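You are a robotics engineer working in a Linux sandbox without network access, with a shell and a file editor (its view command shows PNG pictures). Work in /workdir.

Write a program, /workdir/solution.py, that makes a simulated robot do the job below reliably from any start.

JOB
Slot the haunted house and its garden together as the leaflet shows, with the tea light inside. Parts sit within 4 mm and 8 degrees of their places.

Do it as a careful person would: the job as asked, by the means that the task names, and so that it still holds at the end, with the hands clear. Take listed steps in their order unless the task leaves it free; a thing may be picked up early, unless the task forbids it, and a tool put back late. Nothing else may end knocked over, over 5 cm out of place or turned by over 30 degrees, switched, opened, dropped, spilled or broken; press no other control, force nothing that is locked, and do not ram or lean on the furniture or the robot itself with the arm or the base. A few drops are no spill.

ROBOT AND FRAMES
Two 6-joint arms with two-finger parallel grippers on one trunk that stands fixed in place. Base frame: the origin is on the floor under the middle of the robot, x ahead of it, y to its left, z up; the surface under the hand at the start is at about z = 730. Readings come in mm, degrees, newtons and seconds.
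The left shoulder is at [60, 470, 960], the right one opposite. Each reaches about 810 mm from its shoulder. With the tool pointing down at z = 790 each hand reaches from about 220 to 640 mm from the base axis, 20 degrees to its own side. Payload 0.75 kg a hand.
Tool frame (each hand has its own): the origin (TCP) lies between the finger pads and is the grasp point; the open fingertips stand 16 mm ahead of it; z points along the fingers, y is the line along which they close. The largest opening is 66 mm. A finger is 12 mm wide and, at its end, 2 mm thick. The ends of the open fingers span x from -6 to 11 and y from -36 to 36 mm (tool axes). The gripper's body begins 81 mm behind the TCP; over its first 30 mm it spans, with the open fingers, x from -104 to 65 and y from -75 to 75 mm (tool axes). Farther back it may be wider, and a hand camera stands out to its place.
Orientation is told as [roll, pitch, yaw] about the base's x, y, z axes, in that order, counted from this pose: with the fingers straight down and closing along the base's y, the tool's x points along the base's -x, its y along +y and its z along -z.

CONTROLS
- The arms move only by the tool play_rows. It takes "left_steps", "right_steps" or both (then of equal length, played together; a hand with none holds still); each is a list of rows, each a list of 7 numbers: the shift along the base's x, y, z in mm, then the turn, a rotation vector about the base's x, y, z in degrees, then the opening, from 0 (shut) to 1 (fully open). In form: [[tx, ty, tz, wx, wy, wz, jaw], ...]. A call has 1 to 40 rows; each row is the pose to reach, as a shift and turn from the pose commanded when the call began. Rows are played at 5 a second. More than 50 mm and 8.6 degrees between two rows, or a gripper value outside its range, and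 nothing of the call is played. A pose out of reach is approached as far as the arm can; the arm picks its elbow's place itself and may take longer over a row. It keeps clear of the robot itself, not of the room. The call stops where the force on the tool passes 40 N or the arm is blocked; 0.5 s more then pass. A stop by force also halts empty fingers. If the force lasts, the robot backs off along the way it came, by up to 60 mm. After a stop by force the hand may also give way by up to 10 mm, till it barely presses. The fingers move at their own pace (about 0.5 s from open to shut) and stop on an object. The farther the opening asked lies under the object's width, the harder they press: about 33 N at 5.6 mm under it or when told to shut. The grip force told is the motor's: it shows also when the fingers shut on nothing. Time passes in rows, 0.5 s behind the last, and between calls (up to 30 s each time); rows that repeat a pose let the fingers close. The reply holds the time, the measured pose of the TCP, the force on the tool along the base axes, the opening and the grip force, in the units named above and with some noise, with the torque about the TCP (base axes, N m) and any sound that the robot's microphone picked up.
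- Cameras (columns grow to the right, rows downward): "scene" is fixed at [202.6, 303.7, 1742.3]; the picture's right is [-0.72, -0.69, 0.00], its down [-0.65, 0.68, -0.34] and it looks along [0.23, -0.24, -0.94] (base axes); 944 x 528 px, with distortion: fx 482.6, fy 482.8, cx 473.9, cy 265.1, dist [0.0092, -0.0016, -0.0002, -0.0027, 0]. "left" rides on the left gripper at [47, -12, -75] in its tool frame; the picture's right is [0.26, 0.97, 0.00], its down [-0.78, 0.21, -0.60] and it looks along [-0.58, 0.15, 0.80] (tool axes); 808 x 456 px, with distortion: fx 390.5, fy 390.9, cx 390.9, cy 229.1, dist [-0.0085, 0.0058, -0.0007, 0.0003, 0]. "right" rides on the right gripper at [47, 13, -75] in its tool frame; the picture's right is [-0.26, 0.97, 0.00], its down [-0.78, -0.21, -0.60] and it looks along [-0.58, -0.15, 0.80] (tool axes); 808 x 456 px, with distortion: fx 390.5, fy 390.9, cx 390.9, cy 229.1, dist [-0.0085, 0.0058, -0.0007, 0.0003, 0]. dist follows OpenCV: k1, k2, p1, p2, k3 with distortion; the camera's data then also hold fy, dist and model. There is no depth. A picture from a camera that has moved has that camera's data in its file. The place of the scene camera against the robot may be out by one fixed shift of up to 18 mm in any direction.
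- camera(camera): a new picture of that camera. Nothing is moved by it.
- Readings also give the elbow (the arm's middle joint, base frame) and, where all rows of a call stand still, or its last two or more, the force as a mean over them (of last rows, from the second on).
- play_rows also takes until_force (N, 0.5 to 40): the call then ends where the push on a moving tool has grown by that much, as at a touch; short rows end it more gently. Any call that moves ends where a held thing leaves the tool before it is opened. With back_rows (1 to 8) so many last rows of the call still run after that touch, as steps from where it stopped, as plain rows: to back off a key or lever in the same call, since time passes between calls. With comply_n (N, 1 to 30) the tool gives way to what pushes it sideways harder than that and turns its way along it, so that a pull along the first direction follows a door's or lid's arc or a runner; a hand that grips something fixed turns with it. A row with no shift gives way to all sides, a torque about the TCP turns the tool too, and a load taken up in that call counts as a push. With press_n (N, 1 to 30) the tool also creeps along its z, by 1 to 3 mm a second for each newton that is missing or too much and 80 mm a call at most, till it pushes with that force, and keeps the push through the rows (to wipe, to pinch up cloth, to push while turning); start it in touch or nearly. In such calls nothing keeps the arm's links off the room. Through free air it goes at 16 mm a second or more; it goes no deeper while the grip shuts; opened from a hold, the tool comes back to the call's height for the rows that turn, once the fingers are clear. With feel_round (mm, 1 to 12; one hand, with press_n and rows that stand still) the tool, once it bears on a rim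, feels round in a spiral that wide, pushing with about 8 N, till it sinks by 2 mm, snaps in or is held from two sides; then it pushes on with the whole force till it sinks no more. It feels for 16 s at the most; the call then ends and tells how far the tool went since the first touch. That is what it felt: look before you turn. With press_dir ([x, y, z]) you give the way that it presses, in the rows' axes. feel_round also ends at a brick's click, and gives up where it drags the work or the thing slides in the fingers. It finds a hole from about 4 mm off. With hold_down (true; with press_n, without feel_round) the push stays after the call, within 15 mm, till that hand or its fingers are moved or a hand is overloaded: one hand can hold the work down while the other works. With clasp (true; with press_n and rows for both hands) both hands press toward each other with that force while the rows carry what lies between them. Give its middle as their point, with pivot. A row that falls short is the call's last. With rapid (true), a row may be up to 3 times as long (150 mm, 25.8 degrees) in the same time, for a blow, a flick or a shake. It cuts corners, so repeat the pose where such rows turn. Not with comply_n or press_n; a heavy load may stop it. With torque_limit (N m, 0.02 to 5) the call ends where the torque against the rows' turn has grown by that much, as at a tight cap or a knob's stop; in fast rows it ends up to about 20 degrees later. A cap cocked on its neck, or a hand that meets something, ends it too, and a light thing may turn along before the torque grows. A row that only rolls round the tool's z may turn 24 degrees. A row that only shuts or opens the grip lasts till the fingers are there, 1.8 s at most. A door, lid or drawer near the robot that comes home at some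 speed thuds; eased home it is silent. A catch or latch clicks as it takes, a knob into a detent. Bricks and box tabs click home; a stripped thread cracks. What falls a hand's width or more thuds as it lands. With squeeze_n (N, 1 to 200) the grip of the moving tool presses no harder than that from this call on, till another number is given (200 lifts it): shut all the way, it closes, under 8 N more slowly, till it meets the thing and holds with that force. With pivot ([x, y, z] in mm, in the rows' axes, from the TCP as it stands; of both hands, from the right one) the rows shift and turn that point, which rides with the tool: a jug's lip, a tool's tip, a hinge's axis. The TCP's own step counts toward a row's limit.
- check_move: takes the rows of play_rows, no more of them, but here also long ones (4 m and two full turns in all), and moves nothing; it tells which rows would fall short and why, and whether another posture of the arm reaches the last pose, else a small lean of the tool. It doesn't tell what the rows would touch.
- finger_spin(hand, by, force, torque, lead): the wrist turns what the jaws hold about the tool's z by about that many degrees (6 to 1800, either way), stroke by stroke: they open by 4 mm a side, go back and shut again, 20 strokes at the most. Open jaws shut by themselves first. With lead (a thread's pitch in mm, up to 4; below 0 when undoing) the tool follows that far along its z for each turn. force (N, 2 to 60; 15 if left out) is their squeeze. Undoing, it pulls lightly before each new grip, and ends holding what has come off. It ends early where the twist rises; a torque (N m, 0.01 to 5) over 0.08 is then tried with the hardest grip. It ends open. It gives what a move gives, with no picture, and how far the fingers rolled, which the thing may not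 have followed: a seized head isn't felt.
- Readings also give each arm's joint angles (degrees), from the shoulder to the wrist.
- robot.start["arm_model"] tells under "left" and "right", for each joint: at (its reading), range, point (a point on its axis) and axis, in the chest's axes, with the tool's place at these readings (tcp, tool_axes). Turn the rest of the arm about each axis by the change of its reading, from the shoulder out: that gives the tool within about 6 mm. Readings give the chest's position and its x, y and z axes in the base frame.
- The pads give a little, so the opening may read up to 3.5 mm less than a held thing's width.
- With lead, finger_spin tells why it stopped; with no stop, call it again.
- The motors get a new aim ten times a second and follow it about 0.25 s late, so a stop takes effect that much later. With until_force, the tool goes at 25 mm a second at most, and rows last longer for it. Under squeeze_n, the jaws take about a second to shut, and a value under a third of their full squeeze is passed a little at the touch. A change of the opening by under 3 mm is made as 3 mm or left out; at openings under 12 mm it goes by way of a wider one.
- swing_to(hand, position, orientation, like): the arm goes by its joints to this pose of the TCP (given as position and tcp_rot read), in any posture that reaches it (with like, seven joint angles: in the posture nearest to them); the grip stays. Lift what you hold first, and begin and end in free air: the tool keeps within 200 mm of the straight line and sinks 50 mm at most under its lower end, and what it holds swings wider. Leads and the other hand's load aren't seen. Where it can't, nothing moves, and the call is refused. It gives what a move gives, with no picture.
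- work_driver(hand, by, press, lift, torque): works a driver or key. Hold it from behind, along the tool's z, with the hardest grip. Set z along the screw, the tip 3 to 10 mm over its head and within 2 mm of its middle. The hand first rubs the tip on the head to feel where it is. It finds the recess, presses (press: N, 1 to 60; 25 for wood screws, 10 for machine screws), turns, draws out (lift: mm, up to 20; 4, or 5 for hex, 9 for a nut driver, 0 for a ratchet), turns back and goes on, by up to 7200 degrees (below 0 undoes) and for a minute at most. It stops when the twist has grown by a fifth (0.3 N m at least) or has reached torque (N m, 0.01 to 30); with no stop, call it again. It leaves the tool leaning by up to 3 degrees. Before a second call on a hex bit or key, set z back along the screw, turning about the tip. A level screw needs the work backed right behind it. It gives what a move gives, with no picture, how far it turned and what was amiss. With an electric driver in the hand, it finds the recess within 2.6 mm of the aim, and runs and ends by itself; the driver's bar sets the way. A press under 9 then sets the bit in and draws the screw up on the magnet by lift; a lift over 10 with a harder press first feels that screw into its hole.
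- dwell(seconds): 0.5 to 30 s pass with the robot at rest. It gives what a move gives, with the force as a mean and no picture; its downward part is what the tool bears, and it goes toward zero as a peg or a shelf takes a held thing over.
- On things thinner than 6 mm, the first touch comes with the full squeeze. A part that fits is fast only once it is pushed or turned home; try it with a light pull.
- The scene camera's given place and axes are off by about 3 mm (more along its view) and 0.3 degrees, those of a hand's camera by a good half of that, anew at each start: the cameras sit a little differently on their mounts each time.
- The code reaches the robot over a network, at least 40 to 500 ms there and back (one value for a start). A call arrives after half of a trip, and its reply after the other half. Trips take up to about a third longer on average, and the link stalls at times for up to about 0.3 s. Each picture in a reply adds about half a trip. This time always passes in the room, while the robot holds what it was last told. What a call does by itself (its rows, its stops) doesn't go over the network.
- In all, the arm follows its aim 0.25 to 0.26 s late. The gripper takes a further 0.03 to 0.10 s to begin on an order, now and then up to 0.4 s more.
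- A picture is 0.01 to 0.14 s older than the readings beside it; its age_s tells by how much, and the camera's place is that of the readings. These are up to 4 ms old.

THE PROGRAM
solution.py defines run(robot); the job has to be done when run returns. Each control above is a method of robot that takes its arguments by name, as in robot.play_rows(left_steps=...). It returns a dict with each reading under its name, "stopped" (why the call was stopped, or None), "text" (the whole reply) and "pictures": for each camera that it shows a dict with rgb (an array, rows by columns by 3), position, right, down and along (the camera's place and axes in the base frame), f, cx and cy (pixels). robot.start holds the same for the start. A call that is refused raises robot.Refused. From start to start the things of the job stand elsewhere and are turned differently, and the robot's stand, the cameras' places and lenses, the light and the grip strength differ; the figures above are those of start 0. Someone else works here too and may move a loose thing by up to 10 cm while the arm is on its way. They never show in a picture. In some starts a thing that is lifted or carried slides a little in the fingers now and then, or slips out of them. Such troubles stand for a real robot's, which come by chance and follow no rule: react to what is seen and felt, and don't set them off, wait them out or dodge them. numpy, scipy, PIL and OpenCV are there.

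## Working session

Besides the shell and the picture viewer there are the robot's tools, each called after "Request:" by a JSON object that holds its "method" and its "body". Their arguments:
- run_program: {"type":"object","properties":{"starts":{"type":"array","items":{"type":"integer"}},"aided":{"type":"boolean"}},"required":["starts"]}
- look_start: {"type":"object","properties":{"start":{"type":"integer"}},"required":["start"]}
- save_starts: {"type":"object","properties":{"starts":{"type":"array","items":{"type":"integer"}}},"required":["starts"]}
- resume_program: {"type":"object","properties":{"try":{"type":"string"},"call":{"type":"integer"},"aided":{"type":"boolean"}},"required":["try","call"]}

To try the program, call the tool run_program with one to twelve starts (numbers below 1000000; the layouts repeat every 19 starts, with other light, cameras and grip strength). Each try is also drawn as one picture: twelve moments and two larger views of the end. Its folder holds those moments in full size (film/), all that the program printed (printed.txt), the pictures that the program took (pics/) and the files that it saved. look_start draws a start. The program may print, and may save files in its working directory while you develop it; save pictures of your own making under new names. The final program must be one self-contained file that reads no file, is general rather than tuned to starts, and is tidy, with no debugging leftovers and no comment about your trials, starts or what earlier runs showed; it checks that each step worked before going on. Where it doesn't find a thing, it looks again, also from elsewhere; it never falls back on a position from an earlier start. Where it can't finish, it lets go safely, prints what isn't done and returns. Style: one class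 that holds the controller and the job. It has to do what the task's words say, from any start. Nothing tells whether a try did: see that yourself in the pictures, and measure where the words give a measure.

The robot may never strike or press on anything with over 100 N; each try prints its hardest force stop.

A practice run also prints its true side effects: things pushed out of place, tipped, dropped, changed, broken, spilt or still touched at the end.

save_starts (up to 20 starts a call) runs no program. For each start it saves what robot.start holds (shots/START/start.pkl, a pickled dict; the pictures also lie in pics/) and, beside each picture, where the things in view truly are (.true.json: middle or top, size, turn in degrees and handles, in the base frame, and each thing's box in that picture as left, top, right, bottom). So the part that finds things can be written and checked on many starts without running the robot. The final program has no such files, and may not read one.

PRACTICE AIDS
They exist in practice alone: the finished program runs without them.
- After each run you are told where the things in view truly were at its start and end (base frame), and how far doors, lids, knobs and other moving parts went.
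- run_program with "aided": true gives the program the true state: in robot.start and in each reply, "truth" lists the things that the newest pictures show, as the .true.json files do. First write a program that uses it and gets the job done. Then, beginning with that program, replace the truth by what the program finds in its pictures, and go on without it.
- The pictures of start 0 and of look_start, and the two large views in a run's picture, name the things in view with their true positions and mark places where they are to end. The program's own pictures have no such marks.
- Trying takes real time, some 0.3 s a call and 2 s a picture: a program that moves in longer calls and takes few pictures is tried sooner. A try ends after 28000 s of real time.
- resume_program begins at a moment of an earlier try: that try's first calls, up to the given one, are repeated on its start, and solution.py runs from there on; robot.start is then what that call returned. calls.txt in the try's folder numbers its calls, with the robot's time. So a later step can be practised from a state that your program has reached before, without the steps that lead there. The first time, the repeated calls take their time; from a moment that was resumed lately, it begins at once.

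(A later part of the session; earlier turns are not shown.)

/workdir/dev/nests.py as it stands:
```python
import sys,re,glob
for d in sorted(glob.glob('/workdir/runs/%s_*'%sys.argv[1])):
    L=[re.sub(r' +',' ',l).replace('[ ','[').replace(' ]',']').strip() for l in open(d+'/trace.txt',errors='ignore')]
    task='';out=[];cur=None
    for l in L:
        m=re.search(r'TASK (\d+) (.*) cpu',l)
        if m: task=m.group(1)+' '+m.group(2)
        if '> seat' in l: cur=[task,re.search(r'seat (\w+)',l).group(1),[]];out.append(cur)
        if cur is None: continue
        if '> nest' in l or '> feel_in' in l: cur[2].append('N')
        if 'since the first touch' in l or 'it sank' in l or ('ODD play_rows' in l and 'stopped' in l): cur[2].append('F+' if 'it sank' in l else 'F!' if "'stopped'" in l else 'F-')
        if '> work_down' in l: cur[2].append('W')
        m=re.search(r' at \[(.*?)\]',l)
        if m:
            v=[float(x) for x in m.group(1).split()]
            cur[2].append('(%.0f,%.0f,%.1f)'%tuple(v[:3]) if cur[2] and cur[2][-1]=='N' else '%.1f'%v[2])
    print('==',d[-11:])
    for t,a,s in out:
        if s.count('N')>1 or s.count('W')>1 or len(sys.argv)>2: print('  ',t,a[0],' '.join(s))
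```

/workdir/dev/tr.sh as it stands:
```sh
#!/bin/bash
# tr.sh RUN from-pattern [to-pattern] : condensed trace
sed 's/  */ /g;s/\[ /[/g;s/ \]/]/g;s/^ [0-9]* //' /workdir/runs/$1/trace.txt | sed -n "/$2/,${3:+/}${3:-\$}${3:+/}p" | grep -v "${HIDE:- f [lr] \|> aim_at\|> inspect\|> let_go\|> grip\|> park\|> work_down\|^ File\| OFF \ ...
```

```bash
cd /workdir; cat dev/hook.py dev/drive.py dev/exp2.py dev/expsum.py dev/off.py dev/ov.py
```

```text
"""Development wrapper: logs, overlays, snapshots."""
import os
os.environ.setdefault('OMP_NUM_THREADS','1');os.environ.setdefault('OPENBLAS_NUM_THREADS','1')
import sys,time,pickle,functools,traceback,cv2,numpy as np
cv2.setNumThreads(1)
import job as J
from dbg import draw
LOG=None;T0=time.time();STATE=dict(calls=0,clock=0,pic=0,n=0,depth=0)
def log(*a):
    global LOG
    LOG=LOG or open('trace.txt','w')
    print('%6.0f c%d'%(STATE['clock'],STATE['calls']),' '*STATE['depth'],*a,file=LOG,flush=True)
J.log=log
class Tap:
    def __init__(s,r): s.r=r;s.start=r.start;s.Refused=r.Refused
    def __getattr__(s,n):
        f=getattr(s.r,n)
        def g(**k):
            STATE['calls']+=1
            try:o=f(**k)
            except s.r.Refused as e: log('REFUSED',n,e);raise
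            STATE['clock']=o.get('clock',STATE['clock']);STATE['last']=o if n!='camera' else STATE.get('last')
            odd={k:v for k,v in o.items() if v and not k.startswith(('left_','right_','chest','text','truth','stops so far','clock','pictures','left joints','right joints'))}
            if odd: log('ODD',n,str(odd)[:160])
            if n=='camera' and STATE.get('sought'):
                tr=[(t['name'],t['centre'],t.get('yaw'),t.get('tilt')) for t in o.get('truth',[]) if any(w in t['name'] for w in STATE['sought'].split()[:1])]
                if tr!=STATE.get('tr') and tr: log('TRUTH',tr);STATE['tr']=tr
            return o
        return g
def wrap(name,after=None,enter=False):
    f=getattr(J.HouseBuilder,name,None)
    if f is None: return
    @functools.wraps(f)
    def g(s,*a,**k):
        if enter: log('>',name,*[getattr(x,'side',None) or getattr(x,'name','') for x in a if isinstance(x,J.Record)]);STATE['depth']+=1
        try: r=f(s,*a,**k)
        except RuntimeError as e:
            if enter and not getattr(e,'told',0): log('!',name,e);e.told=1
            raise
        except Exception as e:
            if not getattr(e,'told',0): log('!BUG',traceback.format_exc());e.told=1
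            raise
        finally:
            if enter: STATE['depth']-=1
        if after: after(s,r,*a,**k)
        return r
    setattr(J.HouseBuilder,name,g)
def after_look(s,v,arm):
    STATE['pic']+=1;v.n=STATE['pic'];v.call=STATE['calls']
    if KEEP or STATE.get('sought'): pickle.dump((dict(vars(v),rgb=v.rgb.astype(np.float16),tones=None),[(t.name,J.world(t)) for t in s.things]),open('view%03d.pkl'%v.n,'wb'))
_fit=J.fit
def fit(*a,**k):
    r=_fit(*a,**k);STATE['fit']=r;r.moved=[(n.name,n.local) for n,_ in a[3]]
    if STATE.get('measuring'): r.images=[draw(v,r.edges,1) for v in a[0]]
    return r
J.fit=fit
_measure=J.HouseBuilder.measure
def measure(s,views,needed,around=(),*a,**k):
    targets=list({id(t):t for x in (*needed,*around) for t in(x,J.root_of(x)) if hasattr(t,'shape')}.values())
    before=[J.world(t) for t in targets];STATE['measuring']=True
    try: r=_measure(s,views,needed,around,*a,**k)
    finally: STATE['measuring']=False
    f=STATE['fit'];STATE['n']+=1;os.makedirs('ov',exist_ok=True);cv2.imwrite('ov/%03d.jpg'%STATE['n'],np.hstack(f.images))
    log('M%d'%STATE['n'],'ok' if r else 'BAD',[v.n for v in views],'%d/%.2f'%J.agreement(f,None),*['| %s %s %s'%(t.name,' '.join('%d/%.2f'%J.agreement(f,t,v) for v in views),J.step_of(J.inverse(b)@J.world(t)).round(1)) for t,b in zip(targets,before)])
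    return r
J.HouseBuilder.measure=measure
wrap('look',after_look)
wrap('recognise',lambda s,r,t,views,*a,**k: r>.25 and log('R',t.name,[v.n for v in views],'%.2f'%r,J.step_of(J.world(t)).round(1)))
def after_follow(s,r,arm,path,*a,**k):
    o=STATE['last'];log('f',arm.side[0],len(path),'miss',(J.world(arm.hand)[:3,3]-J.tool_pose(arm.side,path[-1])[:3,3]).round(1),(arm.joints-path[-1]).round(2),'q',arm.joints.round().astype(int),'F',o[arm.side+'_force'],'w',arm.width)
wrap('follow',after_follow)
wrap('carry_through',lambda s,r,arm,goal,poses: log('at',J.step_of(J.inverse(goal)@J.world(arm.held)).round(1),'aim',J.step_of(poses[-1]).round(1)))
for n in 'feel_in stand_down true_up nest work_down get_ready place_base find_base calibrate survey read_rack park aim_at advance lift seat hand_over set_part let_go seek keep_track find_in_hand check_work inspect grip drag recover put_down'.split(): wrap(n,enter=True)
def after_plan(s,r,part,task):
    g=r.start.style.grasps[r.index];st=r.start.style
    log('PLAN',part.name,r.start.arm.side,r.way,'%.1f'%r.cost,'pinch %d'%st.width if st.pinch else '','tcp %s dir %s'%(g[:3,3].round(),g[:3,2].round(2)))
wrap('plan',after_plan)
wrap('offset_from',lambda s,r,*a,**k: log('OFF',a[0].name,r.round(2)))
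wrap('watch',lambda s,r,arm,*a,**k: log('grip',arm.side,J.step_of(J.inverse(J.PADS)@arm.grip.local).round(2)))
KEEP=False
def snapshot(b,tag):
    d={k:v for k,v in vars(b).items() if k not in('robot','kinds','get_ready')};os.makedirs('snap',exist_ok=True)
    kept=[(t,t.kind,t.shape) for t in b.things]
    for t,_,_ in kept: t.kind=t.shape=None
    pickle.dump((d,{k:STATE[k] for k in('calls','pic','n')}),open('snap/%s_c%d.pkl'%(tag,STATE['calls']),'wb'))
    for t,t.kind,t.shape in kept: pass
def restore(robot,path):
    d,st=pickle.load(open(path,'rb'));b=J.HouseBuilder.__new__(J.HouseBuilder);vars(b).update(d);b.robot=Tap(robot);STATE.update(st)
    b.kinds=J.kinds();STATE['clock']=getattr(robot,'start',None) and robot.start.get('clock',0) or 0
    for t in b.things:
        t.kind=b.kinds[t.name];t.shape=t.kind.shape;t.home=getattr(t,'home',J.world(t))
    return b
def listing(b):
    for t in b.things: log('T',t.name,J.step_of(J.world(t)).round(1))

class Enough(BaseException): pass
MAXFAIL=4
def before(name,act):
    f=getattr(J.HouseBuilder,name)
    def g(s,*a,**k): act(s,*a,**k);return f(s,*a,**k)
    setattr(J.HouseBuilder,name,g)
def b_set(s,task): STATE['fails']=0;snapshot(s,'t%02d'%task.number);log('TASK',task.number,task.name,'cpu %.0f'%time.process_time())
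def b_rec(s,task):
    STATE['fails']=STATE.get('fails',0)+1;snapshot(s,'r%02d'%task.number)
    if STATE['fails']>=MAXFAIL: raise Enough('too many mishaps')
before('set_part',b_set);before('recover',b_rec);before('survey',lambda s:snapshot(s,'cal'));before('assemble',listing);before('check_work',lambda s:snapshot(s,'chk'))
def after_fp(s,r,arm,goal):
    if r is None:
        obs=s.obstacles(arm.held)+s.bodies(arm.other);ends=np.array([arm.joints,goal])
        log('NOPATH',arm.side,arm.joints.round(),goal.round(),[(o.name,g.round(1)) for o in obs for g in [s.clearance(arm,ends,[o],25)] if g.min()<20])
        STATE['np']=STATE.get('np',0)+1;s.np_goal=(arm.side,goal);snapshot(s,'np%d'%STATE['np'])
wrap('find_path',after_fp)
before('travel',lambda s,arm,*goals:[log('UNREACH',arm.side,g.round(),J.joint_room(g).round()) for g in goals if not J.joint_room(g)>-4])

DROP=0;RNG=np.random.default_rng()
_follow=J.HouseBuilder.follow
def follow(s,arm,path,touching=False):
    part=arm.held
    if DROP and part and not touching and len(path)>9 and not getattr(part,'tossed',0) and arm.other.held is not part:
        part.tossed=1
        if RNG.random()<DROP:
            k=RNG.integers(3,len(path)-3);_follow(s,arm,path[:k]);log('DROP',part.name,k,len(path),J.step_of(J.world(part)).round())
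            arm.opening=min(66,round(arm.width)+8);_follow(s,arm,path[k:k+2]);arm.opening=0;s.send(arm,[arm.command]);raise RuntimeError('staged drop')
    return _follow(s,arm,path,touching)
J.HouseBuilder.follow=follow
_seek=J.HouseBuilder.seek
def seek(s,thing,reach):
    STATE['sought']=thing.name;STATE['tr']=None;snapshot(s,'seek')
    try: r=_seek(s,thing,reach if not DROP else 150)
    finally: STATE['sought']=None
    log('SEEK',thing.name,r,J.step_of(J.world(thing)).round(1),'normal',J.world(thing)[2,:3].round(2));return r
J.HouseBuilder.seek=seek
_set=J.HouseBuilder.set_part
NEEDS={3:(1,2),4:(1,2),5:(1,2),6:(5,),8:(7,),10:(9,)}
def set_part(s,task):
    if not DROP: return _set(s,task)
    if any(n not in s.set_parts for n in NEEDS.get(task.number,())): return log('SKIP',task.name)
    try: _set(s,task)
    except (Enough,RuntimeError) as e:
        log('GAVEUP',task.name,e);print('GAVEUP',task.name)
        for a in s.arms:
            if a.held:
                try: s.put_down(a)
                except Exception as e: raise Enough('put_down %s'%e)
    if task.number==16 and len(s.set_parts)<17: raise Enough('end')
J.HouseBuilder.set_part=set_part
import hook,job as J,time,json,traceback
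def run(robot):
    C=json.load(open('/workdir/dev/conf.json'));hook.KEEP=C.get('keep',False);hook.MAXFAIL=C.get('maxfail',4);hook.DROP=C.get('drop',0)
    if C.get('exp'):
        import importlib;importlib.import_module(C['exp'][0]).install(*C['exp'][1:])
    try:
        if C.get('resume'):
            b=hook.restore(robot,'/workdir/runs/'+C['resume'])
            for a in b.arms: a.angles=[0]*7
            if 'left_position' in robot.start: b.note(robot.start)
            b.get_ready=lambda:True
        else: b=J.HouseBuilder(hook.Tap(robot))
        b.run()
    except hook.Enough as e: print('FAIL',e)
    hook.snapshot(b,'end')
    print(len(b.set_parts),'set',hook.STATE['clock'],'cpu',round(time.process_time()))
"""Nest variants, tried over and over."""
import hook,job as J,numpy as np,itertools
from job import *
log=hook.log
def contact_loads(side,joints,place):
    frames=joint_frames(side,joints);loads=np.zeros(np.shape(joints));centre=frames[5][...,:3,:]@(*place,1)
    for j,axis in enumerate(joint_axes(side)):
        lever,hinge=centre-frames[j][...,:3,3],frames[j][...,:3,:3]@axis
        loads[...,j]=0.001*(lever[...,0]*hinge[...,1]-lever[...,1]*hinge[...,0])
    return loads
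def push_through(s,arm,goal,poses,pushes):
    path=joints_for(arm.side,goal@poses@inverse(s.in_hand(arm)))
    if np.isnan(path).any(): raise RuntimeError('reach')
    path,ways=np.vstack([arm.joints,path]),[np.zeros(6)]
    for change in np.diff(path,axis=0): ways.append(np.clip(ways[-1]+change/0.04,-1,1))
    ways[0]=0.8*ways[min(2,len(ways)-1)]
    read=path-joint_errors(arm.side,arm.calibration,path);read=path-joint_errors(arm.side,arm.calibration,read)
    place=(shift(WRIST_TO_TOOL*Z)@s.in_hand(arm))[:3,3]
    extra=np.r_[pushes[0],pushes][:,None]*contact_loads(arm.side,path,place)*(SAG+arm.calibration[6:12])
    s.send(arm,tool_pose(arm.side,read-s.lag_of(arm,read,np.array(ways))-extra))
    return (inverse(goal)@world(arm.held))[2,3]
def staged(peg,corner,stages,marks,tilts):
    steps=np.array([np.interp(np.arange(marks[-1]+1),marks,v) for v in zip(*stages)]).T
    t=steps[:,3:4]*np.array(tilts)*corner
    return shift(steps[:,:3])@about(peg.toe*(*corner,1),turn(X,-t[:,1])@turn(Y,t[:,0])),steps[:,4]
def forced(F,inset,overrun,tilts=None,dither=0):
    def run(s,arm,goal,entry,corner):
        peg=arm.held.kind.peg;i,o=-np.array(inset)*corner,np.array(overrun)*corner
        st=[(0,0,entry+HOVER,0,0),(*i,entry+3,1,0),(*i,entry-.5,1,F),(*o,entry-1,1,F),(*o/2,entry-2,.4,F),(0,0,entry-3,0,F)]
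        poses,p=staged(peg,corner,st,(0,6,11,23,30,34),tilts or peg.tilts)
        k=np.arange(35);poses=shift((dither*np.sin((k-11)*np.pi/3)*((k>11)&(k<30)))[:,None]*X)@poses
        now=inverse(goal)@world(arm.held)
        return push_through(s,arm,goal,np.vstack([between(now,poses[0],(0,.5)),poses]),np.r_[0,0,p])
    return run
def present(s,arm,goal,entry,corner):
    poses=nesting(arm.held.kind.peg,corner,entry);now=inverse(goal)@world(arm.held)
    return s.carry_through(arm,goal,np.vstack([between(now,poses[0],(0,0.5)),poses]))
def looped(s,arm,goal,entry,corner):
    peg=arm.held.kind.peg;i,o=-np.array((0,2.2))*corner,np.array((0,4.5))*corner
    st=[(0,0,entry+HOVER,0,0),(*i,entry+3,1,0),(*i,entry-3.5,1,0),(*o,entry-3.7,1,0),(*o/2,entry-5,.4,0),(0,0,entry-6,0,0)]
    poses,_=staged(peg,corner,st,(0,6,11,23,30,34),peg.tilts);now=inverse(goal)@world(arm.held)
    s.carry_through(arm,goal,np.vstack([between(now,poses[0],(0,.5)),poses[:12]]))
    miss=(inverse(goal)@world(arm.held)-poses[11])[:3,3]*(1,1,0)
    back=shift(-miss)@np.vstack([poses[(8,8,9,10),:],poses[11:]])
    return s.carry_through(arm,goal,back)
def felt(tilt,foot=1,press=6,wide=4):
    def run(s,arm,goal,entry,corner):
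        peg=arm.held.kind.peg
        st=[(0,0,entry+HOVER,0,0),(0,0,entry+3,1,0),(0,0,entry+.5,1,0)]
        poses,_=staged(peg,corner,st,(0,5,9),(peg.tilts[0]*foot,tilt));now=inverse(goal)@world(arm.held)
        poses=shift(-corner[1]*Y*(tilt>0)*1.0)@poses
        s.carry_through(arm,goal,np.vstack([between(now,poses[0],(0,.5)),poses]))
        r=s.robot.play_rows(**{arm.side+'_steps':[[0,0,0,0,0,0,0]]*3},press_n=press,press_dir=[0,0,-1],feel_round=wide)
        s.note(r);s.take_command(arm);now=inverse(goal)@world(arm.held);log('felt',step_of(now).round(1),r['stopped'],[v for k,v in r.items() if 'since' in k])
        return s.carry_through(arm,goal,between(now,shift((*now[:2,3],min(now[2,3]-1,entry-3))),np.linspace(0,1,7)))
    return run
def centred(s,arm,goal,entry,corner):
    peg=arm.held.kind.peg;i,o=-np.array((0,1.3))*corner,np.array((0,3))*corner
    st=[(0,0,entry+HOVER,0,0),(*i,entry+4,1,0),(*i,entry-2.5,1,0),(*o,entry-2.7,1,0),(*o/2,entry-5,.4,0),(0,0,entry-6,0,0)]
    poses,_=staged(peg,corner,st,(0,6,13,21,28,32),(peg.tilts[0],18));now=inverse(goal)@world(arm.held)
    return s.carry_through(arm,goal,np.vstack([between(now,poses[0],(0,.5)),poses]))
def pressed(s,arm,goal,entry,corner):
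    peg=arm.held.kind.peg;i,o=-np.array((0,3.5))*corner,np.array((0,6))*corner
    st=[(0,0,entry+HOVER,0,0),(*i,entry+3,1,0),(*i,entry,1,0)]
    poses,_=staged(peg,corner,st,(0,6,10),peg.tilts);now=inverse(goal)@world(arm.held)
    s.carry_through(arm,goal,np.vstack([between(now,poses[0],(0,.5)),poses]))
    way=goal[:3,:3]@np.r_[o-i,0];rows=np.c_[np.r_[0,0,0,0,np.linspace(0,1,16)][:,None]*way,np.zeros((20,4))]
    r=s.robot.play_rows(**{arm.side+'_steps':rows.round(3).tolist()},press_n=2,press_dir=[0,0,-1])
    s.note(r);s.take_command(arm);now=inverse(goal)@world(arm.held);log('pressed',step_of(now).round(1),r['stopped'])
    return s.carry_through(arm,goal,between(now,shift((0,0,min(now[2,3]-1,entry-5))),np.linspace(0,1,9)))
VARIANTS=dict(A=present,E=felt(6),F=felt(0,0),G=felt(12,press=4),H=centred,I=pressed)
ROUNDS=2
def trials(s,arm,task):
    part,support,entry=arm.held,s.named(task.on),task.depth
    twist=s.holds(part,s.goal_of(task),s.as_held(arm),task)[arm.side].twists[0]
    s.travel(arm,joints_for(arm.side,shift((entry+HOVER)*Z)@s.goal_of(task)@twist@inverse(s.in_hand(arm))))
    s.aim_at(arm.other,part,[support]);first=s.in_hand(arm)
    for rnd in range(ROUNDS):
        for name in s.random.permutation(list(VARIANTS)):
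            s.watch(arm,support);goal=s.goal_of(task)@twist;obstacles=s.obstacles(part)+s.bodies(arm.other)
            drift=step_of(inverse(first)@s.in_hand(arm))
            if length(drift[3:])>12: return
            def cost(corner):
                poses=goal@nesting(part.kind.peg,corner,entry)[(6,19),:];hands=poses@inverse(s.in_hand(arm))
                gap=gaps_between(gripper(round(arm.width)),hands,obstacles,10).min()
                return strain(joints_for(arm.side,hands)).sum()+12/max(.1,gap)+abs(inverse(s.in_hand(arm))[0,3]-corner[0]*part.kind.peg.toe[0])/30
            corner=np.array(min(itertools.product((-1,1),repeat=2),key=cost))
            off=np.r_[s.random.normal(0,.8,2),0]
            try: z=VARIANTS[name](s,arm,goal@shift(off),entry,corner)
            except RuntimeError as e: log('EXPFAIL',name,e);z=None
            if z is not None:
                at=step_of(inverse(goal)@world(part))
                if z<entry-1.2: s.work_down(arm,goal,0)
                end=(inverse(goal)@world(part))[2,3]
                log('EXP',name,task.name.replace(' ','_'),int(end<3),corner,at.round(1),'off',off[:2].round(1),'drift',drift.round(1))
            if (inverse(goal)@world(part))[2,3]<entry-1.5:
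                s.glide(arm,world(arm.hand),touching=True);s.lift(arm,None)
            s.carry_through(arm,goal,between(inverse(goal)@world(part),shift((entry+HOVER+8)*Z),(.3,.6,1)))
            s.carry_through(arm,goal,shift(np.array([5,2,0.])[:,None]*Z+(entry+HOVER)*Z))
def install(numbers,tasks):
    _seat=J.HouseBuilder.seat;done=set()
    def seat(s,arm,task):
        if task.number in numbers and task.number not in done: done.add(task.number);trials(s,arm,task)
        return _seat(s,arm,task)
    J.HouseBuilder.seat=seat
    def assemble(s):
        if not s.set_parts: s.set_part(LEAFLET[0]);s.persist(s.place_base,LEAFLET[1])
        for n in tasks: s.set_part(LEAFLET[n])
    J.HouseBuilder.assemble=assemble
import sys,glob,re,collections
R=collections.defaultdict(lambda:collections.defaultdict(list))
for d in sorted(glob.glob(f'/workdir/runs/{sys.argv[1]}_*')):
    for l in open(d+'/trace.txt',errors='ignore'):
        m=re.search(r'EXP (\w) (\w+) (\d)',l)
        if m: R[m[1]][m[2]].append(m[3])
    for v in R:
        for t in R[v]: R[v][t].append(' ')
for v in sorted(R):
    print(v,' | '.join(f"{t}: {''.join(x)}" for t,x in R[v].items()))
import sys,pickle,glob,os; sys.path.insert(0,'/workdir/dev')
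import hook,job as J,numpy as np,cv2
from job import *
from dbg import draw;from mont import mont
hook.LOG=sys.stdout
class NoRobot: start=None;Refused=Exception
def load(run,tag): return hook.restore(NoRobot,sorted(glob.glob(f'/workdir/runs/{run}/snap/{tag}_c*.pkl'))[0])
def view(run,n):
    d,T=pickle.load(open(f'/workdir/runs/{run}/view%03d.pkl'%n,'rb'));v=Record(**d);v.rgb=v.rgb.astype(np.float32);v.tones=tone(v.rgb);v.T=T;return v
import sys;sys.path.insert(0,'/workdir/dev')
import cv2;from mont import mont
run,cols,scale=sys.argv[1],int(sys.argv[2]),float(sys.argv[3]);ims=[]
for n in sys.argv[4:]:
    im=cv2.imread(f'/workdir/runs/{run}/ov/%03d.jpg'%int(n))
    for k in range(0,im.shape[1],808):
        p=im[:,k:k+808].copy();cv2.putText(p,n,(5,30),0,1,(0,255,255),2);ims.append(p)
mont(ims,'/workdir/pics/g.png',cols,scale)
```

```bash
cd /workdir; W=200 dev/tr.sh 027_start57 "TASK 5" "SEEK bat" | head -90
```

```text
c237 TASK 5 roof cpu 83
c237 > set_part roof
c237 > keep_track roof
c240 M55 ok [81] 259/0.99 | roof 259/0.99 [-2.6 2.5 -0.6 0.1 -0. -0.3]
c240 > advance roof roof
c240 PLAN roof left straight 0.0 tcp [0. 2. 74.] dir [0. 0. -1.]
c244 M56 ok [82] 140/0.86 | roof 140/0.86 [-1.4 -0.8 0.4 -0.1 0.2 0.1]
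c246 > lift left
c247 > seat left roof
c252 M57 ok [83, 84] 1191/0.88 | roof 89/0.91 193/0.83 [-0.3 -0.1 0.5 0.1 -0.3 0.] | base 230/0.98 338/0.90 [-2.2 -0.8 0.2 -0.3 0.3 -0.]
c253 at [0.2 1.3 14.5 0.3 -0. -0.1] aim [0. 0. 16. 0. 0. 0.]
c254 at [0.9 0.3 3.1 -0.1 -0.3 0.2] aim [0. 0. 3.5 0. 0. 0.]
c255 at [1.3 -2.1 0.1 -0.5 -0.2 0.2] aim [0. 0. -2.5 0. 0. 0.]
c255 > true_up left
c260 M58 ok [85, 86] 1086/0.89 | roof 88/0.96 188/0.89 [-0.4 0.4 -0. 0.3 0.4 -0.1] | base 266/0.99 324/0.95 [0.1 0.1 0.2 -0. 0.1 0.]
c264 M59 ok [87] 788/0.87 | roof 242/0.91 [1.6 0.6 -0.6 0.2 -0.5 -0.2] | base 319/0.94 [1.8 0.5 -0.3 0.4 -0.4 0.1]
c264 TASK 6 bat cpu 85
c264 > set_part bat
c264 > keep_track bat
c266 M60 ok [88] 462/0.93 | bat 92/0.96 [0.3 0. 0.1 0.6 0.1 -0.1] | rack 128/0.99 [0.1 1.2 0.2 -0.1 0. -0.]
c266 > advance bat bat
c266 PLAN bat right straight 5.4 tcp [10. 0. 26.] dir [-0.71 0. -0.71]
c270 M61 ok [89] 218/0.88 | bat 57/0.81 [-0.5 -0. 0.7 -0.2 -0.1 0.] | rack 29/1.00 [-0.2 -0.9 0.4 0.1 -0.2 0.1]
c272 > lift right rack
c274 M62 ok [90] 127/0.47 | rack 32/0.89 [-0.8 0.2 -0.3 0.1 0.5 -0.3]
c274 > seat right bat
c282 M63 ok [92] 749/0.94 | roof 207/0.97 [-1.7 0. -1.6 -0.2 -0.2 0.7] | base 457/0.96 [-1.1 -0.2 -1.6 -0.4 -0.3 0.2]
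c282 M64 ok [92] 749/0.94 | roof 206/0.97 [-0. 4.6 0.2 0.2 0.1 0.4] | base 458/0.96 [0. 0. 0. -0. 0. 0.]
c282 M65 ok [92] 749/0.95 | roof 208/0.98 [-0.1 -4.8 0.5 0.3 0.1 0.5] | base 459/0.96 [-0. -0.1 -0.1 -0. -0. 0.]
c282 M66 ok [92] 665/0.83 | roof 122/0.59 [0.1 5.2 -0.2 2.1 0.1 0.4] | base 457/0.96 [0. 0.1 0.1 -0. 0. 0.]
c282 M67 ok [92] 626/0.82 | roof 103/0.50 [-0.3 -5. -0.2 -3.7 0.3 1.] | base 452/0.96 [-0.1 -0.1 -0.1 -0. -0. 0.]
c282 M68 BAD [92] 631/0.78 | roof 87/0.42 [0. 0. 0. 0. -0. 0.] | base 457/0.95 [0. 0. 0. -0. 0. 0.]
c282 M69 BAD [92] 573/0.76 | roof 61/0.31 [0. 0. 0. 0. -0. 0.] | base 461/0.94 [0. 0. 0. -0. 0. 0.]
c282 M70 ok [91, 92] 1278/0.92 | bat 32/0.80 52/0.83 [-1.4 0.8 -1.9 0.2 -0.7 -0.1] | roof 49/1.00 208/0.98 [1.9 -0.1 1.6 0.2 0.2 -0.3] | base 394/0.89 459/0.96 [1.5 0.4 1.5 0.2 0.2 -0.2]
c282 > feel_in right
c283 at [2.3 -3.1 8.1 -0.2 0.7 1.3] aim [0. 0. 6. 0. 0. 0.]
c284 ODD play_rows {'the right tool went since the first touch': [0.7, 2.1, -0.2]}
c287 M71 ok [94] 732/0.95 | roof 189/0.97 [-1.4 -1.2 -1.3 -0.2 -0.3 0.2] | base 466/0.96 [-1.3 -0.3 -1.1 -0.2 -0.2 0.2]
c287 M72 ok [94] 727/0.94 | roof 187/0.96 [0.2 3.5 -0.3 -0.2 -0. -0.] | base 465/0.96 [0. 0. -0. -0. -0. 0.]
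c287 M73 ok [94] 670/0.87 | roof 136/0.69 [0.2 -4.5 0.1 -0.7 -0.1 -0.1] | base 465/0.96 [-0. -0.1 -0. 0. -0. -0.]
c287 M74 ok [94] 662/0.85 | roof 120/0.63 [0.4 4.5 -0.7 1.7 -0.1 0.1] | base 467/0.96 [0. 0.1 0. -0. 0. 0.]
c287 M75 ok [94] 633/0.84 | roof 110/0.56 [0.2 -5.7 0.9 -2. -0.2 -0.5] | base 462/0.96 [-0. -0.1 -0. 0. -0. -0.]
c287 M76 BAD [94] 624/0.79 | roof 80/0.43 [0. 0. -0. -0. 0. 0.] | base 467/0.96 [-0. -0. 0. -0. 0. -0.]
c287 M77 BAD [94] 589/0.78 | roof 69/0.37 [0. 0. 0. -0. 0. 0.] | base 469/0.94 [-0. -0. 0. -0. 0. -0.]
c287 M78 ok [93, 94] 1285/0.92 | bat 30/0.83 50/0.91 [0. -0.1 -1.2 -0. 0.2 -0.1] | roof 79/0.98 178/0.91 [1.6 2.9 1.6 0. 0.2 -0.1] | base 410/0.90 463/0.96 [1.3 0.9 1. -0.2 0.2 -0.3]
c287 > feel_in right
c288 at [-1.1 -1.4 6.9 -0.8 0.3 0.2] aim [0. 0. 6. 0. 0. 0.]
c289 at [-1.4 -6. 6.7 -0.9 1.6 0.8] aim [0. 0. -2.5 0. 0. 0.]
c289 > true_up right
c296 M79 ok [96] 734/0.94 | roof 190/0.95 [-1.7 -3.3 -1.7 -0.1 -0.1 0.3] | base 465/0.95 [-1.4 -0.8 -1.2 0.2 -0.2 0.3]
c296 M80 ok [96] 734/0.94 | roof 190/0.96 [0.1 2.4 -0.8 -0.3 0.1 -0.1] | base 467/0.96 [0. 0. 0. -0. -0. 0.]
c296 M81 ok [96] 673/0.86 | roof 142/0.68 [0.3 -4.1 0.6 -0.2 -0.2 -0.6] | base 462/0.96 [0. -0. 0. 0. 0. -0.]
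c296 M82 ok [96] 668/0.85 | roof 124/0.65 [0.3 4.1 -0.8 1.6 -0. -0.2] | base 465/0.95 [0. 0. 0. -0. 0. 0.]
c296 M83 BAD [96] 612/0.81 | roof 90/0.43 [0. 0. 0. 0. 0. 0.] | base 461/0.95 [0. -0. 0. 0. -0. -0.]
c296 M84 ok [96] 643/0.82 | roof 93/0.50 [0.4 4.2 -1.6 3.2 -0.2 -0.1] | base 464/0.95 [-0. -0. -0. -0. -0. -0.]
c296 M85 BAD [96] 584/0.77 | roof 75/0.36 [0. 0. 0. -0. -0. -0.] | base 460/0.94 [0. 0. 0. 0. 0. -0.]
c296 M86 ok [95, 96] 1275/0.92 | bat 33/0.82 50/0.89 [-0.1 0.1 1.2 0. -0.4 0.1] | roof 58/1.00 193/0.96 [1.8 0.2 1.6 0.2 0.2 -0.3] | base 399/0.89 466/0.95 [1.5 0.1 1.4 0.2 0.2 -0.3]
c296 > feel_in right
c297 at [-0.2 -2.7 -1.1 0. 0.2 0.4] aim [0. 0. 6. 0. 0. 0.]
c298 at [-0.2 -2.8 -1. -0.3 0.7 0.8] aim [0. 0. -2.5 0. 0. 0.]
c298 > true_up right
c303 M87 ok [98] 727/0.94 | roof 184/0.92 [-1.8 1.3 -1.6 -0.2 -0.2 0.3] | base 469/0.96 [-1.4 -0. -1.3 -0.2 -0.2 0.3]
c303 M88 ok [98] 677/0.88 | roof 132/0.71 [0. 4.7 -0.4 0.3 0.1 0.] | base 469/0.96 [0. 0. 0. 0. -0. 0.]
c303 M89 ok [98] 724/0.94 | roof 185/0.92 [-0. -3.3 0.1 0. -0. 0.] | base 467/0.96 [-0. -0.1 -0.1 -0. -0. -0.]
c303 M90 ok [98] 638/0.81 | roof 93/0.50 [0.1 4.7 -1.6 1.8 0. 0.4] | base 467/0.95 [0. 0. 0. -0. 0. 0.]
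c303 M91 ok [98] 663/0.86 | roof 132/0.64 [0. -4.8 0.7 -1.2 -0.2 -0.3] | base 466/0.96 [-0. -0.1 -0. 0. -0. -0.]
c303 M92 BAD [98] 610/0.75 | roof 63/0.34 [0. 0. -0. -0. -0. 0.] | base 466/0.95 [0. 0. 0. -0. -0. 0.]
c303 M93 BAD [98] 610/0.79 | roof 85/0.40 [0. -0. -0. -0. -0. 0.] | base 469/0.96 [0. 0. 0. -0. -0. 0.]
c303 M94 ok [97, 98] 1274/0.92 | bat 32/0.82 47/0.98 [0.1 0. -0.1 0. 0.3 0.] | roof 76/0.99 185/0.92 [2. -0.2 1.1 0.2 0.2 -0.3] | base 394/0.89 468/0.96 [1.6 0.1 1.1 0.1 0.2 -0.2]
c307 M95 ok [99] 794/0.93 | bat 68/0.94 [2. -2.3 -2.3 -1. -0.4 0.5] | base 464/0.95 [-1.6 -0.1 -1.2 -0.1 -0.1 0.3]
c307 > keep_track bat
c311 M96 ok [100] 958/0.92 | roof 261/0.94 [-0.7 0. 0.6 0.1 -0.1 -0.4] | base 476/0.95 [-0.8 -0. 0.7 0. -0. -0.2] | bat 95/0.98 [0.9 0.2 0.5 -0.4 -0.4 -0.5]
c311 M97 ok [100] 750/0.70 | roof 122/0.47 [0. 3. -0.3 2.6 -0. 0.7] | base 478/0.95 [0. 0. -0. -0. 0. -0.] | bat 16/0.17 [-0.8 -0.3 -1.1 -1.7 0. 0.7]
c311 M98 ok [100] 804/0.80 | roof 202/0.81 [-0. -4.9 -0.1 0. -0.1 -0.2] | base 476/0.95 [-0. -0. 0. 0. -0. 0.] | bat 7/0.07 [1. 2.1 -1.5 2.7 0.1 -0.2]
c311 M99 BAD [100] 769/0.70 | roof 85/0.33 [-0. 0. 0. -0. -0. -0.] | base 458/0.95 [-0. -0. 0. -0. -0. -0.] | bat 89/0.81 [0. -0. 0. -0. -0. -0.]
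c311 M100 BAD [100] 572/0.65 | roof 63/0.29 [0. 0. 0. -0. -0. -0.] | base 438/0.95 [-0. -0. 0. -0. -0. -0.] | bat 4/0.04 [0. 0. 0. -0. -0. -0.]
c311 M101 BAD [100] 673/0.58 | roof 85/0.31 [-0. -0. 0. -0. -0. -0.] | base 439/0.94 [-0. -0. 0. -0. -0. -0.] | bat 11/0.12 [0. -0. 0. -0. -0. -0.]
c311 M102 BAD [100] 478/0.62 | roof 64/0.29 [-0. 0. 0. -0. -0. -0.] | base 387/0.96 [-0. -0. 0. -0. -0. -0.] | bat 2/0.02 [0. 0. 0. -0. -0. -0.]
c311 M103 BAD [100] 844/0.83 | bat 5/0.05 [0. -0. -0. 0. -0. -0.] | base 476/0.95 [-0. -0. 0. -0. -0. -0.]
c313 M104 ok [101] 827/0.81 | roof 172/0.93 [0.9 0.2 -0.3 0. 0. -0.1] | base 606/0.92 [0.6 0.3 -0.4 0.1 0.1 -0.] | bat 10/0.09 [0.2 -0.2 -0.5 -0.6 0.1 -0.2]
c313 M105 ok [101] 846/0.83 | roof 89/0.47 [-0.2 3.2 0.7 2.3 0. 0.7] | base 606/0.98 [0. 0. 0. 0. 0. -0.] | bat 101/0.95 [-1.2 -0.5 2.3 -2. -0.2 0.1]
c313 M106 ok [101] 719/0.68 | roof 88/0.48 [0.3 -3. -0.6 -1.9 -0.3 -0.8] | base 609/0.81 [-0. -0. -0. -0. -0. 0.] | bat 7/0.07 [0. 0.1 -0.8 2.1 0.3 -0.8]
c313 M107 BAD [101] 807/0.78 | roof 72/0.40 [0. 0. 0. -0. 0. -0.] | base 602/0.98 [0. 0. 0. 0. 0. -0.] | bat 87/0.80 [0. 0. 0. 0. 0. -0.]
c313 M108 BAD [101] 646/0.61 | roof 59/0.34 [0. 0. -0. -0. 0. -0.] | base 579/0.75 [0. 0. 0. 0. 0. -0.] | bat 5/0.05 [0. 0. 0. 0. 0. -0.]
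c313 M109 BAD [101] 722/0.59 | roof 69/0.35 [-0. 0. 0. -0. 0. -0.] | base 599/0.86 [0. 0. 0. 0. 0. -0.] | bat 6/0.06 [0. 0. 0. 0. 0. -0.]
c313 M110 BAD [101] 618/0.57 | roof 48/0.28 [0. -0. 0. -0. 0. -0.] | base 566/0.72 [0. 0. 0. 0. 0. -0.] | bat 4/0.04 [0. 0. 0. 0. 0. -0.]
c313 M111 BAD [101] 827/0.80 | bat 7/0.07 [0. 0. 0. -0. 0. 0.] | base 606/0.91 [0. 0. 0. 0. 0. -0.]
c315 M112 ok [102] 993/0.88 | base 656/0.96 [0.1 0.1 -0.1 -0. 0. -0.]
c317 M113 ok [103] 852/0.88 | roof 198/0.90 [1.8 -0.3 1.3 -0. 0.2 0.1] | base 633/0.99 [1.7 -0.5 1.4 -0.1 0.2 0.] | bat 10/0.10 [0.1 0.8 1.5 0.7 -0. 0.2]
c317 M114 ok [103] 858/0.83 | roof 115/0.55 [-0.1 0. 0.2 0.2 0.1 0.] | base 630/0.97 [0. 0. -0. -0. 0. -0.] | bat 92/0.96 [-2.1 -0.1 0.7 -2.9 -0.3 0.5]
```

```bash
cd /workdir; python3 dev/nests.py 024 | cut -c1-220
```

```text
== 024_start57
   6 bat r N (0,-1,8.3) N (-0,-1,8.1) N (-0,-1,7.8) N (0,-1,7.8) N (-0,-0,7.9) N (0,-1,8.0)
   6 bat r N (-0,-1,8.5) N (0,-1,7.7) N (-1,-2,8.4) N (-0,-1,8.2) N (-0,-1,7.8) N (-0,-1,8.0)
   6 bat r N (1,-2,8.8) N (-0,-2,8.1) N (0,-2,7.8) N (1,-1,8.3) N (0,-0,8.0) N (1,-2,7.8)
   6 bat r N (1,-1,8.4) N (-0,-1,8.1) N (0,-1,7.9) N (1,-0,1.9) W -0.8
   10 brown tree l 106.7 W 90.6 75.7 59.7 45.2 30.3 28.5 W 24.2 W 23.2 W 23.1 W 20.9 W 20.0
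== 024_start59
   1 window wall l N (-3,0,8.4) N (0,0,1.2) W -0.8
   5 roof l 3.5 W -0.6 1.8 W -1.3 3.0 W -1.0 1.9 W -0.7 3.0 W 0.4 2.1 W -0.1
== 024_start60
   1 window wall l N (-4,-1,8.6) N (-2,-0,7.7) N (-2,-2,8.8) N (-3,-1,8.5) N (-3,1,8.2) N (-3,-0,8.2)
   2 door wall l N (-1,-0,8.3) N (-1,-1,7.4) W 0.0
   4 side wall l 66.3 W 51.8 36.5 21.5 10.4 2.4 W 0.2
   5 roof l 15.4 W 0.8 -0.4 W -0.2
   6 bat r N (2,1,8.2) N (1,-0,7.8) N (-0,2,2.4) W -0.7
   8 cap r 3.1 W 0.1 1.0 W -0.6
   9 black tree r N (-3,1,9.5) N (-1,-1,3.5) W 0.4
   16 fence l N (-1,0,7.0) W 7.0 N (-0,1,3.6) W -0.1
== 024_start62
   1 window wall l N (-1,1,7.9) N (1,2,2.3) W -0.6
   2 door wall l N (-2,-3,8.6) N (-3,-3,9.0) N (1,2,1.3) W -0.6
   5 roof l 15.4 W 0.1 -1.1 W 0.9 W 0.7 W -0.4
   6 bat r N (-0,-1,3.3) W -0.9 W -0.6
   11 gravestone r N (0,-2,2.6) W 0.5 W 1.4
   16 fence l N (4,-4,9.1) N (1,-0,4.3) W -0.0
   6 bat r W -0.9 W -1.2 W -1.3
== 024_start64
   1 window wall l N (-2,-1,9.0) N (-2,-1,8.6) N (-0,1,2.3) W -1.0
   5 roof l 15.0 W 2.2 0.2 W -0.3
   6 bat r N (-1,-0,2.9) W -0.9 W -1.4
   13 pumpkin r N (-4,-6,9.4) N (0,-2,8.9) N (1,0,3.2) W -0.3
   14 ghost r N (0,2,5.7) W 5.6 N (-1,-1,2.7) W 0.1
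== 024_start65
   1 window wall l N (-2,1,9.1) N (-2,-0,8.5) N (1,-1,2.0) W -0.3
   2 door wall l N (1,-2,9.4) N (3,0,8.6) N (2,-2,9.8) N (0,-0,4.2) W 0.2
   3 side wall l 66.8 W 50.3 36.0 21.0 14.8 W 13.6 W 13.4 W 13.2 W 5.0 59.0 W 45.4 31.9 20.7 18.8
   3 side wall r 71.1 W 54.8 42.3 30.0 18.3 4.3 -1.1 73.1 W 59.6 46.4 34.5 19.9 7.0 4.4 72.0 W 59.6 48.7 37.4 23.5 13.5 0.7 0.3
== 024_start66
   1 window wall l N (0,0,8.5) N (-1,0,8.6) N (0,-0,2.4) W -0.2
   2 door wall l N (-2,1,8.9) N (0,1,7.4) W -0.2
   3 side wall r 62.7 W 48.3 33.5 26.2 16.3 7.6 1.4 W -0.4
   6 bat r N (0,-0,3.1) W -1.9 W -0.7
   9 black tree r N (0,-2,9.2) N (1,-2,3.9) W 1.1
   11 gravestone r N (-2,-1,8.4) N (0,-1,3.2) W -0.3
   6 bat r W -1.2 N (1,-1,3.0) W -1.2 N (-1,-0,8.8) N (1,0,2.5) W -4.1 N (1,0,3.4) W -4.4 N (0,1,3.1) W -2.3
   6 bat r N (-1,-1,8.1) N (0,-0,3.3) W -1.2 N (-1,-1,8.6) N (-1,-1,8.0) N (1,-0,2.8) W -1.1
== 024_start67
   1 window wall l N (-1,-1,9.2) N (-0,0,1.9) W -0.4
   2 door wall l N (-1,-1,9.0) N (-3,-0,8.7) N (-0,2,1.3) W -0.4
   4 side wall l 64.7 W 56.2 55.0 67.1 W 54.6 45.7 30.0 21.9 6.4 3.2 W 1.9 W 1.6 W -0.4
   5 roof l 13.5 W -0.1 -0.2 W 0.1
   6 bat r N (-0,2,3.2) W 0.1 W 0.5
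   12 gravestone r N (-1,1,8.0) N (0,0,6.5) W -0.8
   13 pumpkin r N (4,3,9.1) N (1,1,3.0) W -0.9
== 024_start68
   1 window wall r N (-0,3,9.5) N (-1,-2,2.6) W 0.4
   6 bat r N (1,0,4.2) W -1.6 W -2.4
   9 black tree r N (-0,-1,2.1) W -0.2 N (0,1,7.2) W -0.1
   6 bat r W -0.7 W -1.2
== 024_start69
   1 window wall l N (2,2,9.6) N (2,2,9.2) N (2,2,9.9) N (-0,4,8.9) N (2,1,4.8) W 1.0
   2 door wall l N (3,1,7.9) N (1,1,9.2) N (1,-0,3.4) W 0.2
   6 bat r N (-1,-0,8.6) N (-1,1,8.6) N (-0,-2,3.8) W -0.0
== 024_start73
   1 window wall l N (-2,-4,8.6) N (-2,-4,8.5) N (-4,-3,8.2) N (-2,-4,8.4) N (-2,-4,8.4) N (-1,-3,8.1)
   1 window wall l N (-1,-4,8.3) N (-2,-2,8.6) N (-1,-2,7.4) W 0.1
   4 side wall l 61.5 W 61.4 61.0 W 39.6 25.7 9.3 -0.1
   5 roof l 10.4 W -0.5 W -0.1
   6 bat r N (-2,0,8.6) N (-1,-3,4.9) W -0.3
   11 gravestone r N (1,-1,8.8) N (-2,-1,4.2) W 0.8 W 1.8
   12 gravestone r N (-0,-1,1.2) W 0.4 W 2.4 W 2.3 W 2.2 W 2.2 W 1.8
   16 fence l N (-2,1,8.4) N (0,1,1.3) W -0.5
== 024_start74
   2 door wall l N (-1,-2,9.1) N (-0,0,3.7) W -0.4
   6 bat r N (0,-1,1.0) W -2.0 W -0.2
   7 tower r N (-2,1,9.3) N (0,-0,5.3) W -0.6
   8 cap r N (-2,-0,11.4) N (-0,-0,4.6) W 0.3
   14 ghost r N (-2,-1,7.9) N (0,-2,2.7) W -0.6
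   15 fence l N (4,2,13.7) N (6,-1,14.7) N (4,2,14.3) N (5,4,14.1) N (4,4,13.5) N (4,-4,13.8)
```

```bash
cd /workdir; HIDE=' f [lr] \|> aim_at\|> inspect\|> let_go\|> grip\|> park\|^ File\| grip [lr]' W=190 dev/tr.sh 027_start78 "TASK 3" "doesn't go home" | head -70
```

```text
c184 TASK 3 side wall cpu 75
c184 > set_part side wall
c184 > keep_track side wall
c187 M48 ok [69] 441/0.91 | side wall 202/0.96 [-0.6 0.6 -0.9 0.2 0.3 -0.3] | rack 99/1.00 [-0.2 -0.3 -0.3 -0.2 -0. -0.]
c187 OFF side wall [-110.8 -311.07 -11.27 -0.16 -0.22 -87.44]
c187 > advance side wall side wall
c187 PLAN side wall left straight 18.9 tcp [-51. 0. 60.] dir [0.87 0. -0.5]
c191 M49 ok [70] 314/0.68 | side wall 53/0.55 [-0.5 -0.3 0.1 -0.1 -0. 0.] | rack 92/0.52 [0.1 -0.6 -0. -0.1 -0.2 0.2]
c193 OFF side wall [113.81 311.98 -10.64 0.32 0.06 -86.96]
c193 > lift left rack
c195 M50 ok [71] 274/0.88 | rack 136/0.97 [1.2 0.7 -0. -0. 0.1 -0.5]
c195 > seat left side wall
c195 OFF side wall [113.57 311.56 18.81 0.67 0.01 -87.04]
c202 M51 ok [72, 73] 1188/0.93 | side wall 105/0.74 195/0.96 [1. -0.7 -1.4 -0.4 0.1 -0.5] | base 0/0.00 506/0.98 [1. -0.7 1.4 -0.2 -0.2 -0.3]
c202 OFF side wall [2.26 2.08 72.78 -0.29 -0.16 0.04]
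c202 OFF side wall [2.26 2.08 72.78 -0.29 -0.16 0.04]
c203 at [-1.4 0.6 62.7 0.3 0.1 -0.1] aim [0. 0. 66. 0. 0. 0.]
c203 > work_down left side wall
c204 at [1.3 1.2 49.5 0.1 -0.1 0.1] aim [0. 0. 51.7 0. 0. 0.]
c205 at [0.8 -0.9 41. 0. 0. -0.] aim [0. 0. 38.5 0. 0. 0.]
c206 at [1.9 -1.2 30.7 0.1 0. 0.] aim [-0. -2. 30. 0. 0. 0.]
c207 at [4.8 -1.9 28.5 0.2 -0.7 -0.1] aim [-0. -2. 19.7 0. 0. 0.]
c207 OFF side wall [4.76 -1.91 28.45 0.21 -0.69 -0.09]
c209 M52 ok [74, 75] 964/0.88 | side wall 28/0.65 200/0.97 [-0.7 1.1 0.7 0.7 0.1 0.8] | base 90/1.00 376/0.94 [0.2 -0.7 0.4 -0. 0.1 0.1]
c209 OFF side wall [4.85 -0.38 29.36 0.73 -0.67 0.6]
c209 OFF side wall [4.85 -0.38 29.36 0.73 -0.67 0.6]
c209 OFF side wall [4.85 -0.38 29.36 0.73 -0.67 0.6]
c210 at [-0.1 -0.2 64.3 0.2 -0.1 -0.2] aim [0. 0. 66. 0. 0. 0.]
c210 > work_down left side wall
c211 at [0.7 0.2 52.9 0.1 0. -0.] aim [0. 0. 53.3 0. 0. 0.]
c212 at [0.2 0.6 41.6 -0.2 0.2 0.2] aim [0. 0. 41.9 0. 0. 0.]
c213 at [1.3 -0.2 30.1 -0.2 -0. 0.3] aim [-0. -2. 30.6 0. 0. 0.]
c214 at [3.2 -0.8 20.5 0.1 -0. 0.3] aim [-0. -2. 19.1 0. 0. 0.]
c215 at [3.5 -1.4 19.3 0. -0.4 0.3] aim [-0. -2. 9.5 0. 0. 0.]
c215 OFF side wall [3.49 -1.44 19.26 0.05 -0.44 0.33]
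c217 M53 ok [76, 77] 926/0.83 | side wall 28/0.67 163/0.89 [0.3 0.5 -0.2 0.3 -0.1 0.2] | base 148/0.99 359/0.94 [0.4 0.8 -0.6 0.2 0. 0.1]
c217 OFF side wall [3.08 -0.35 20.25 0.39 -0.43 0.4]
c217 OFF side wall [3.08 -0.35 20.25 0.39 -0.43 0.4]
c217 OFF side wall [3.08 -0.35 20.25 0.39 -0.43 0.4]
c218 at [-0.5 0.4 63. 0.4 0.1 -0.1] aim [0. 0. 66. 0. 0. 0.]
c218 > work_down left side wall
c219 at [1.3 0.7 50.4 -0.3 0.2 0.2] aim [0. 0. 52. 0. 0. 0.]
c220 at [1.5 0.2 39. 0.1 0.3 0.1] aim [0. 0. 39.4 0. 0. 0.]
c221 at [3.6 0. 27.6 0.2 0.1 0.2] aim [-0. -2. 28. 0. 0. 0.]
c222 at [2.8 -0.7 18.5 0.2 -0.1 0.2] aim [-0. -2. 16.6 0. 0. 0.]
c223 at [3.1 -1.5 18.7 -0.1 -0.6 -0.] aim [0. 0. 7.5 0. 0. 0.]
c223 OFF side wall [3.1 -1.48 18.68 -0.1 -0.64 -0.05]
c225 M54 ok [78, 79] 966/0.84 | side wall 34/0.92 164/0.90 [0.5 0.2 -0.8 0. 0.1 0.2] | base 156/0.99 355/0.93 [0.8 0.9 -0.6 -0. 0.1 0.1]
c225 OFF side wall [2.67 -0.41 18.97 -0.27 -0.56 0.01]
c225 OFF side wall [2.67 -0.41 18.97 -0.27 -0.56 0.01]
c225 OFF side wall [2.67 -0.41 18.97 -0.27 -0.56 0.01]
c226 at [-0.4 -0.2 64.3 0.1 -0. 0.] aim [0. 0. 66. 0. 0. 0.]
c226 > work_down left side wall
c227 at [1.3 1.4 53.9 -0.2 0.1 0.2] aim [0. 0. 53.3 0. 0. 0.]
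c228 at [1.3 1.5 41.6 0.3 0.3 -0.] aim [0. 0. 42.9 0. 0. 0.]
c229 at [3.9 0.5 29.9 0.2 0.1 0.3] aim [-0. -2. 30.6 0. 0. 0.]
c230 at [6.4 -0.7 29.6 0.2 -0.7 0.1] aim [-0. -2. 18.9 0. 0. 0.]
c230 OFF side wall [6.41 -0.72 29.59 0.16 -0.71 0.12]
c232 M55 ok [80, 81] 906/0.85 | side wall 28/0.76 206/0.91 [0.7 0.2 -0.4 0.2 0.2 -0.1] | base 85/0.98 315/0.95 [0. 0.8 -0.3 -0. 0.1 -0.1]
c232 OFF side wall [6.22 -0.37 30.02 0.24 -0.61 0.11]
c232 OFF side wall [6.22 -0.37 30.02 0.24 -0.61 0.11]
c232 OFF side wall [6.22 -0.37 30.02 0.24 -0.61 0.11]
c233 at [0.3 -1.5 64.2 0.3 -0. -0.2] aim [0. 0. 66. 0. 0. 0.]
c233 > work_down left side wall
c234 at [1.3 1.1 52.8 0.1 0.1 0.1] aim [0. 0. 53.2 0. 0. 0.]
c235 at [1.8 1.1 40.6 0.1 0.1 0.1] aim [0. 0. 41.8 0. 0. 0.]
c236 at [3.4 0.2 28.8 0.3 0.2 0.4] aim [-0. -2. 29.6 0. 0. 0.]
c237 at [4.8 -0.6 27.9 0.3 -0.6 0.2] aim [-0. -2. 17.8 0. 0. 0.]
c237 OFF side wall [4.82 -0.56 27.94 0.28 -0.58 0.24]
c239 M56 ok [82, 83] 945/0.84 | side wall 33/0.80 186/0.90 [-0.1 -0. 0.7 0. -0.5 0.1] | base 98/0.98 372/0.94 [0.7 0. 0.4 -0.1 -0. 0.1]
```

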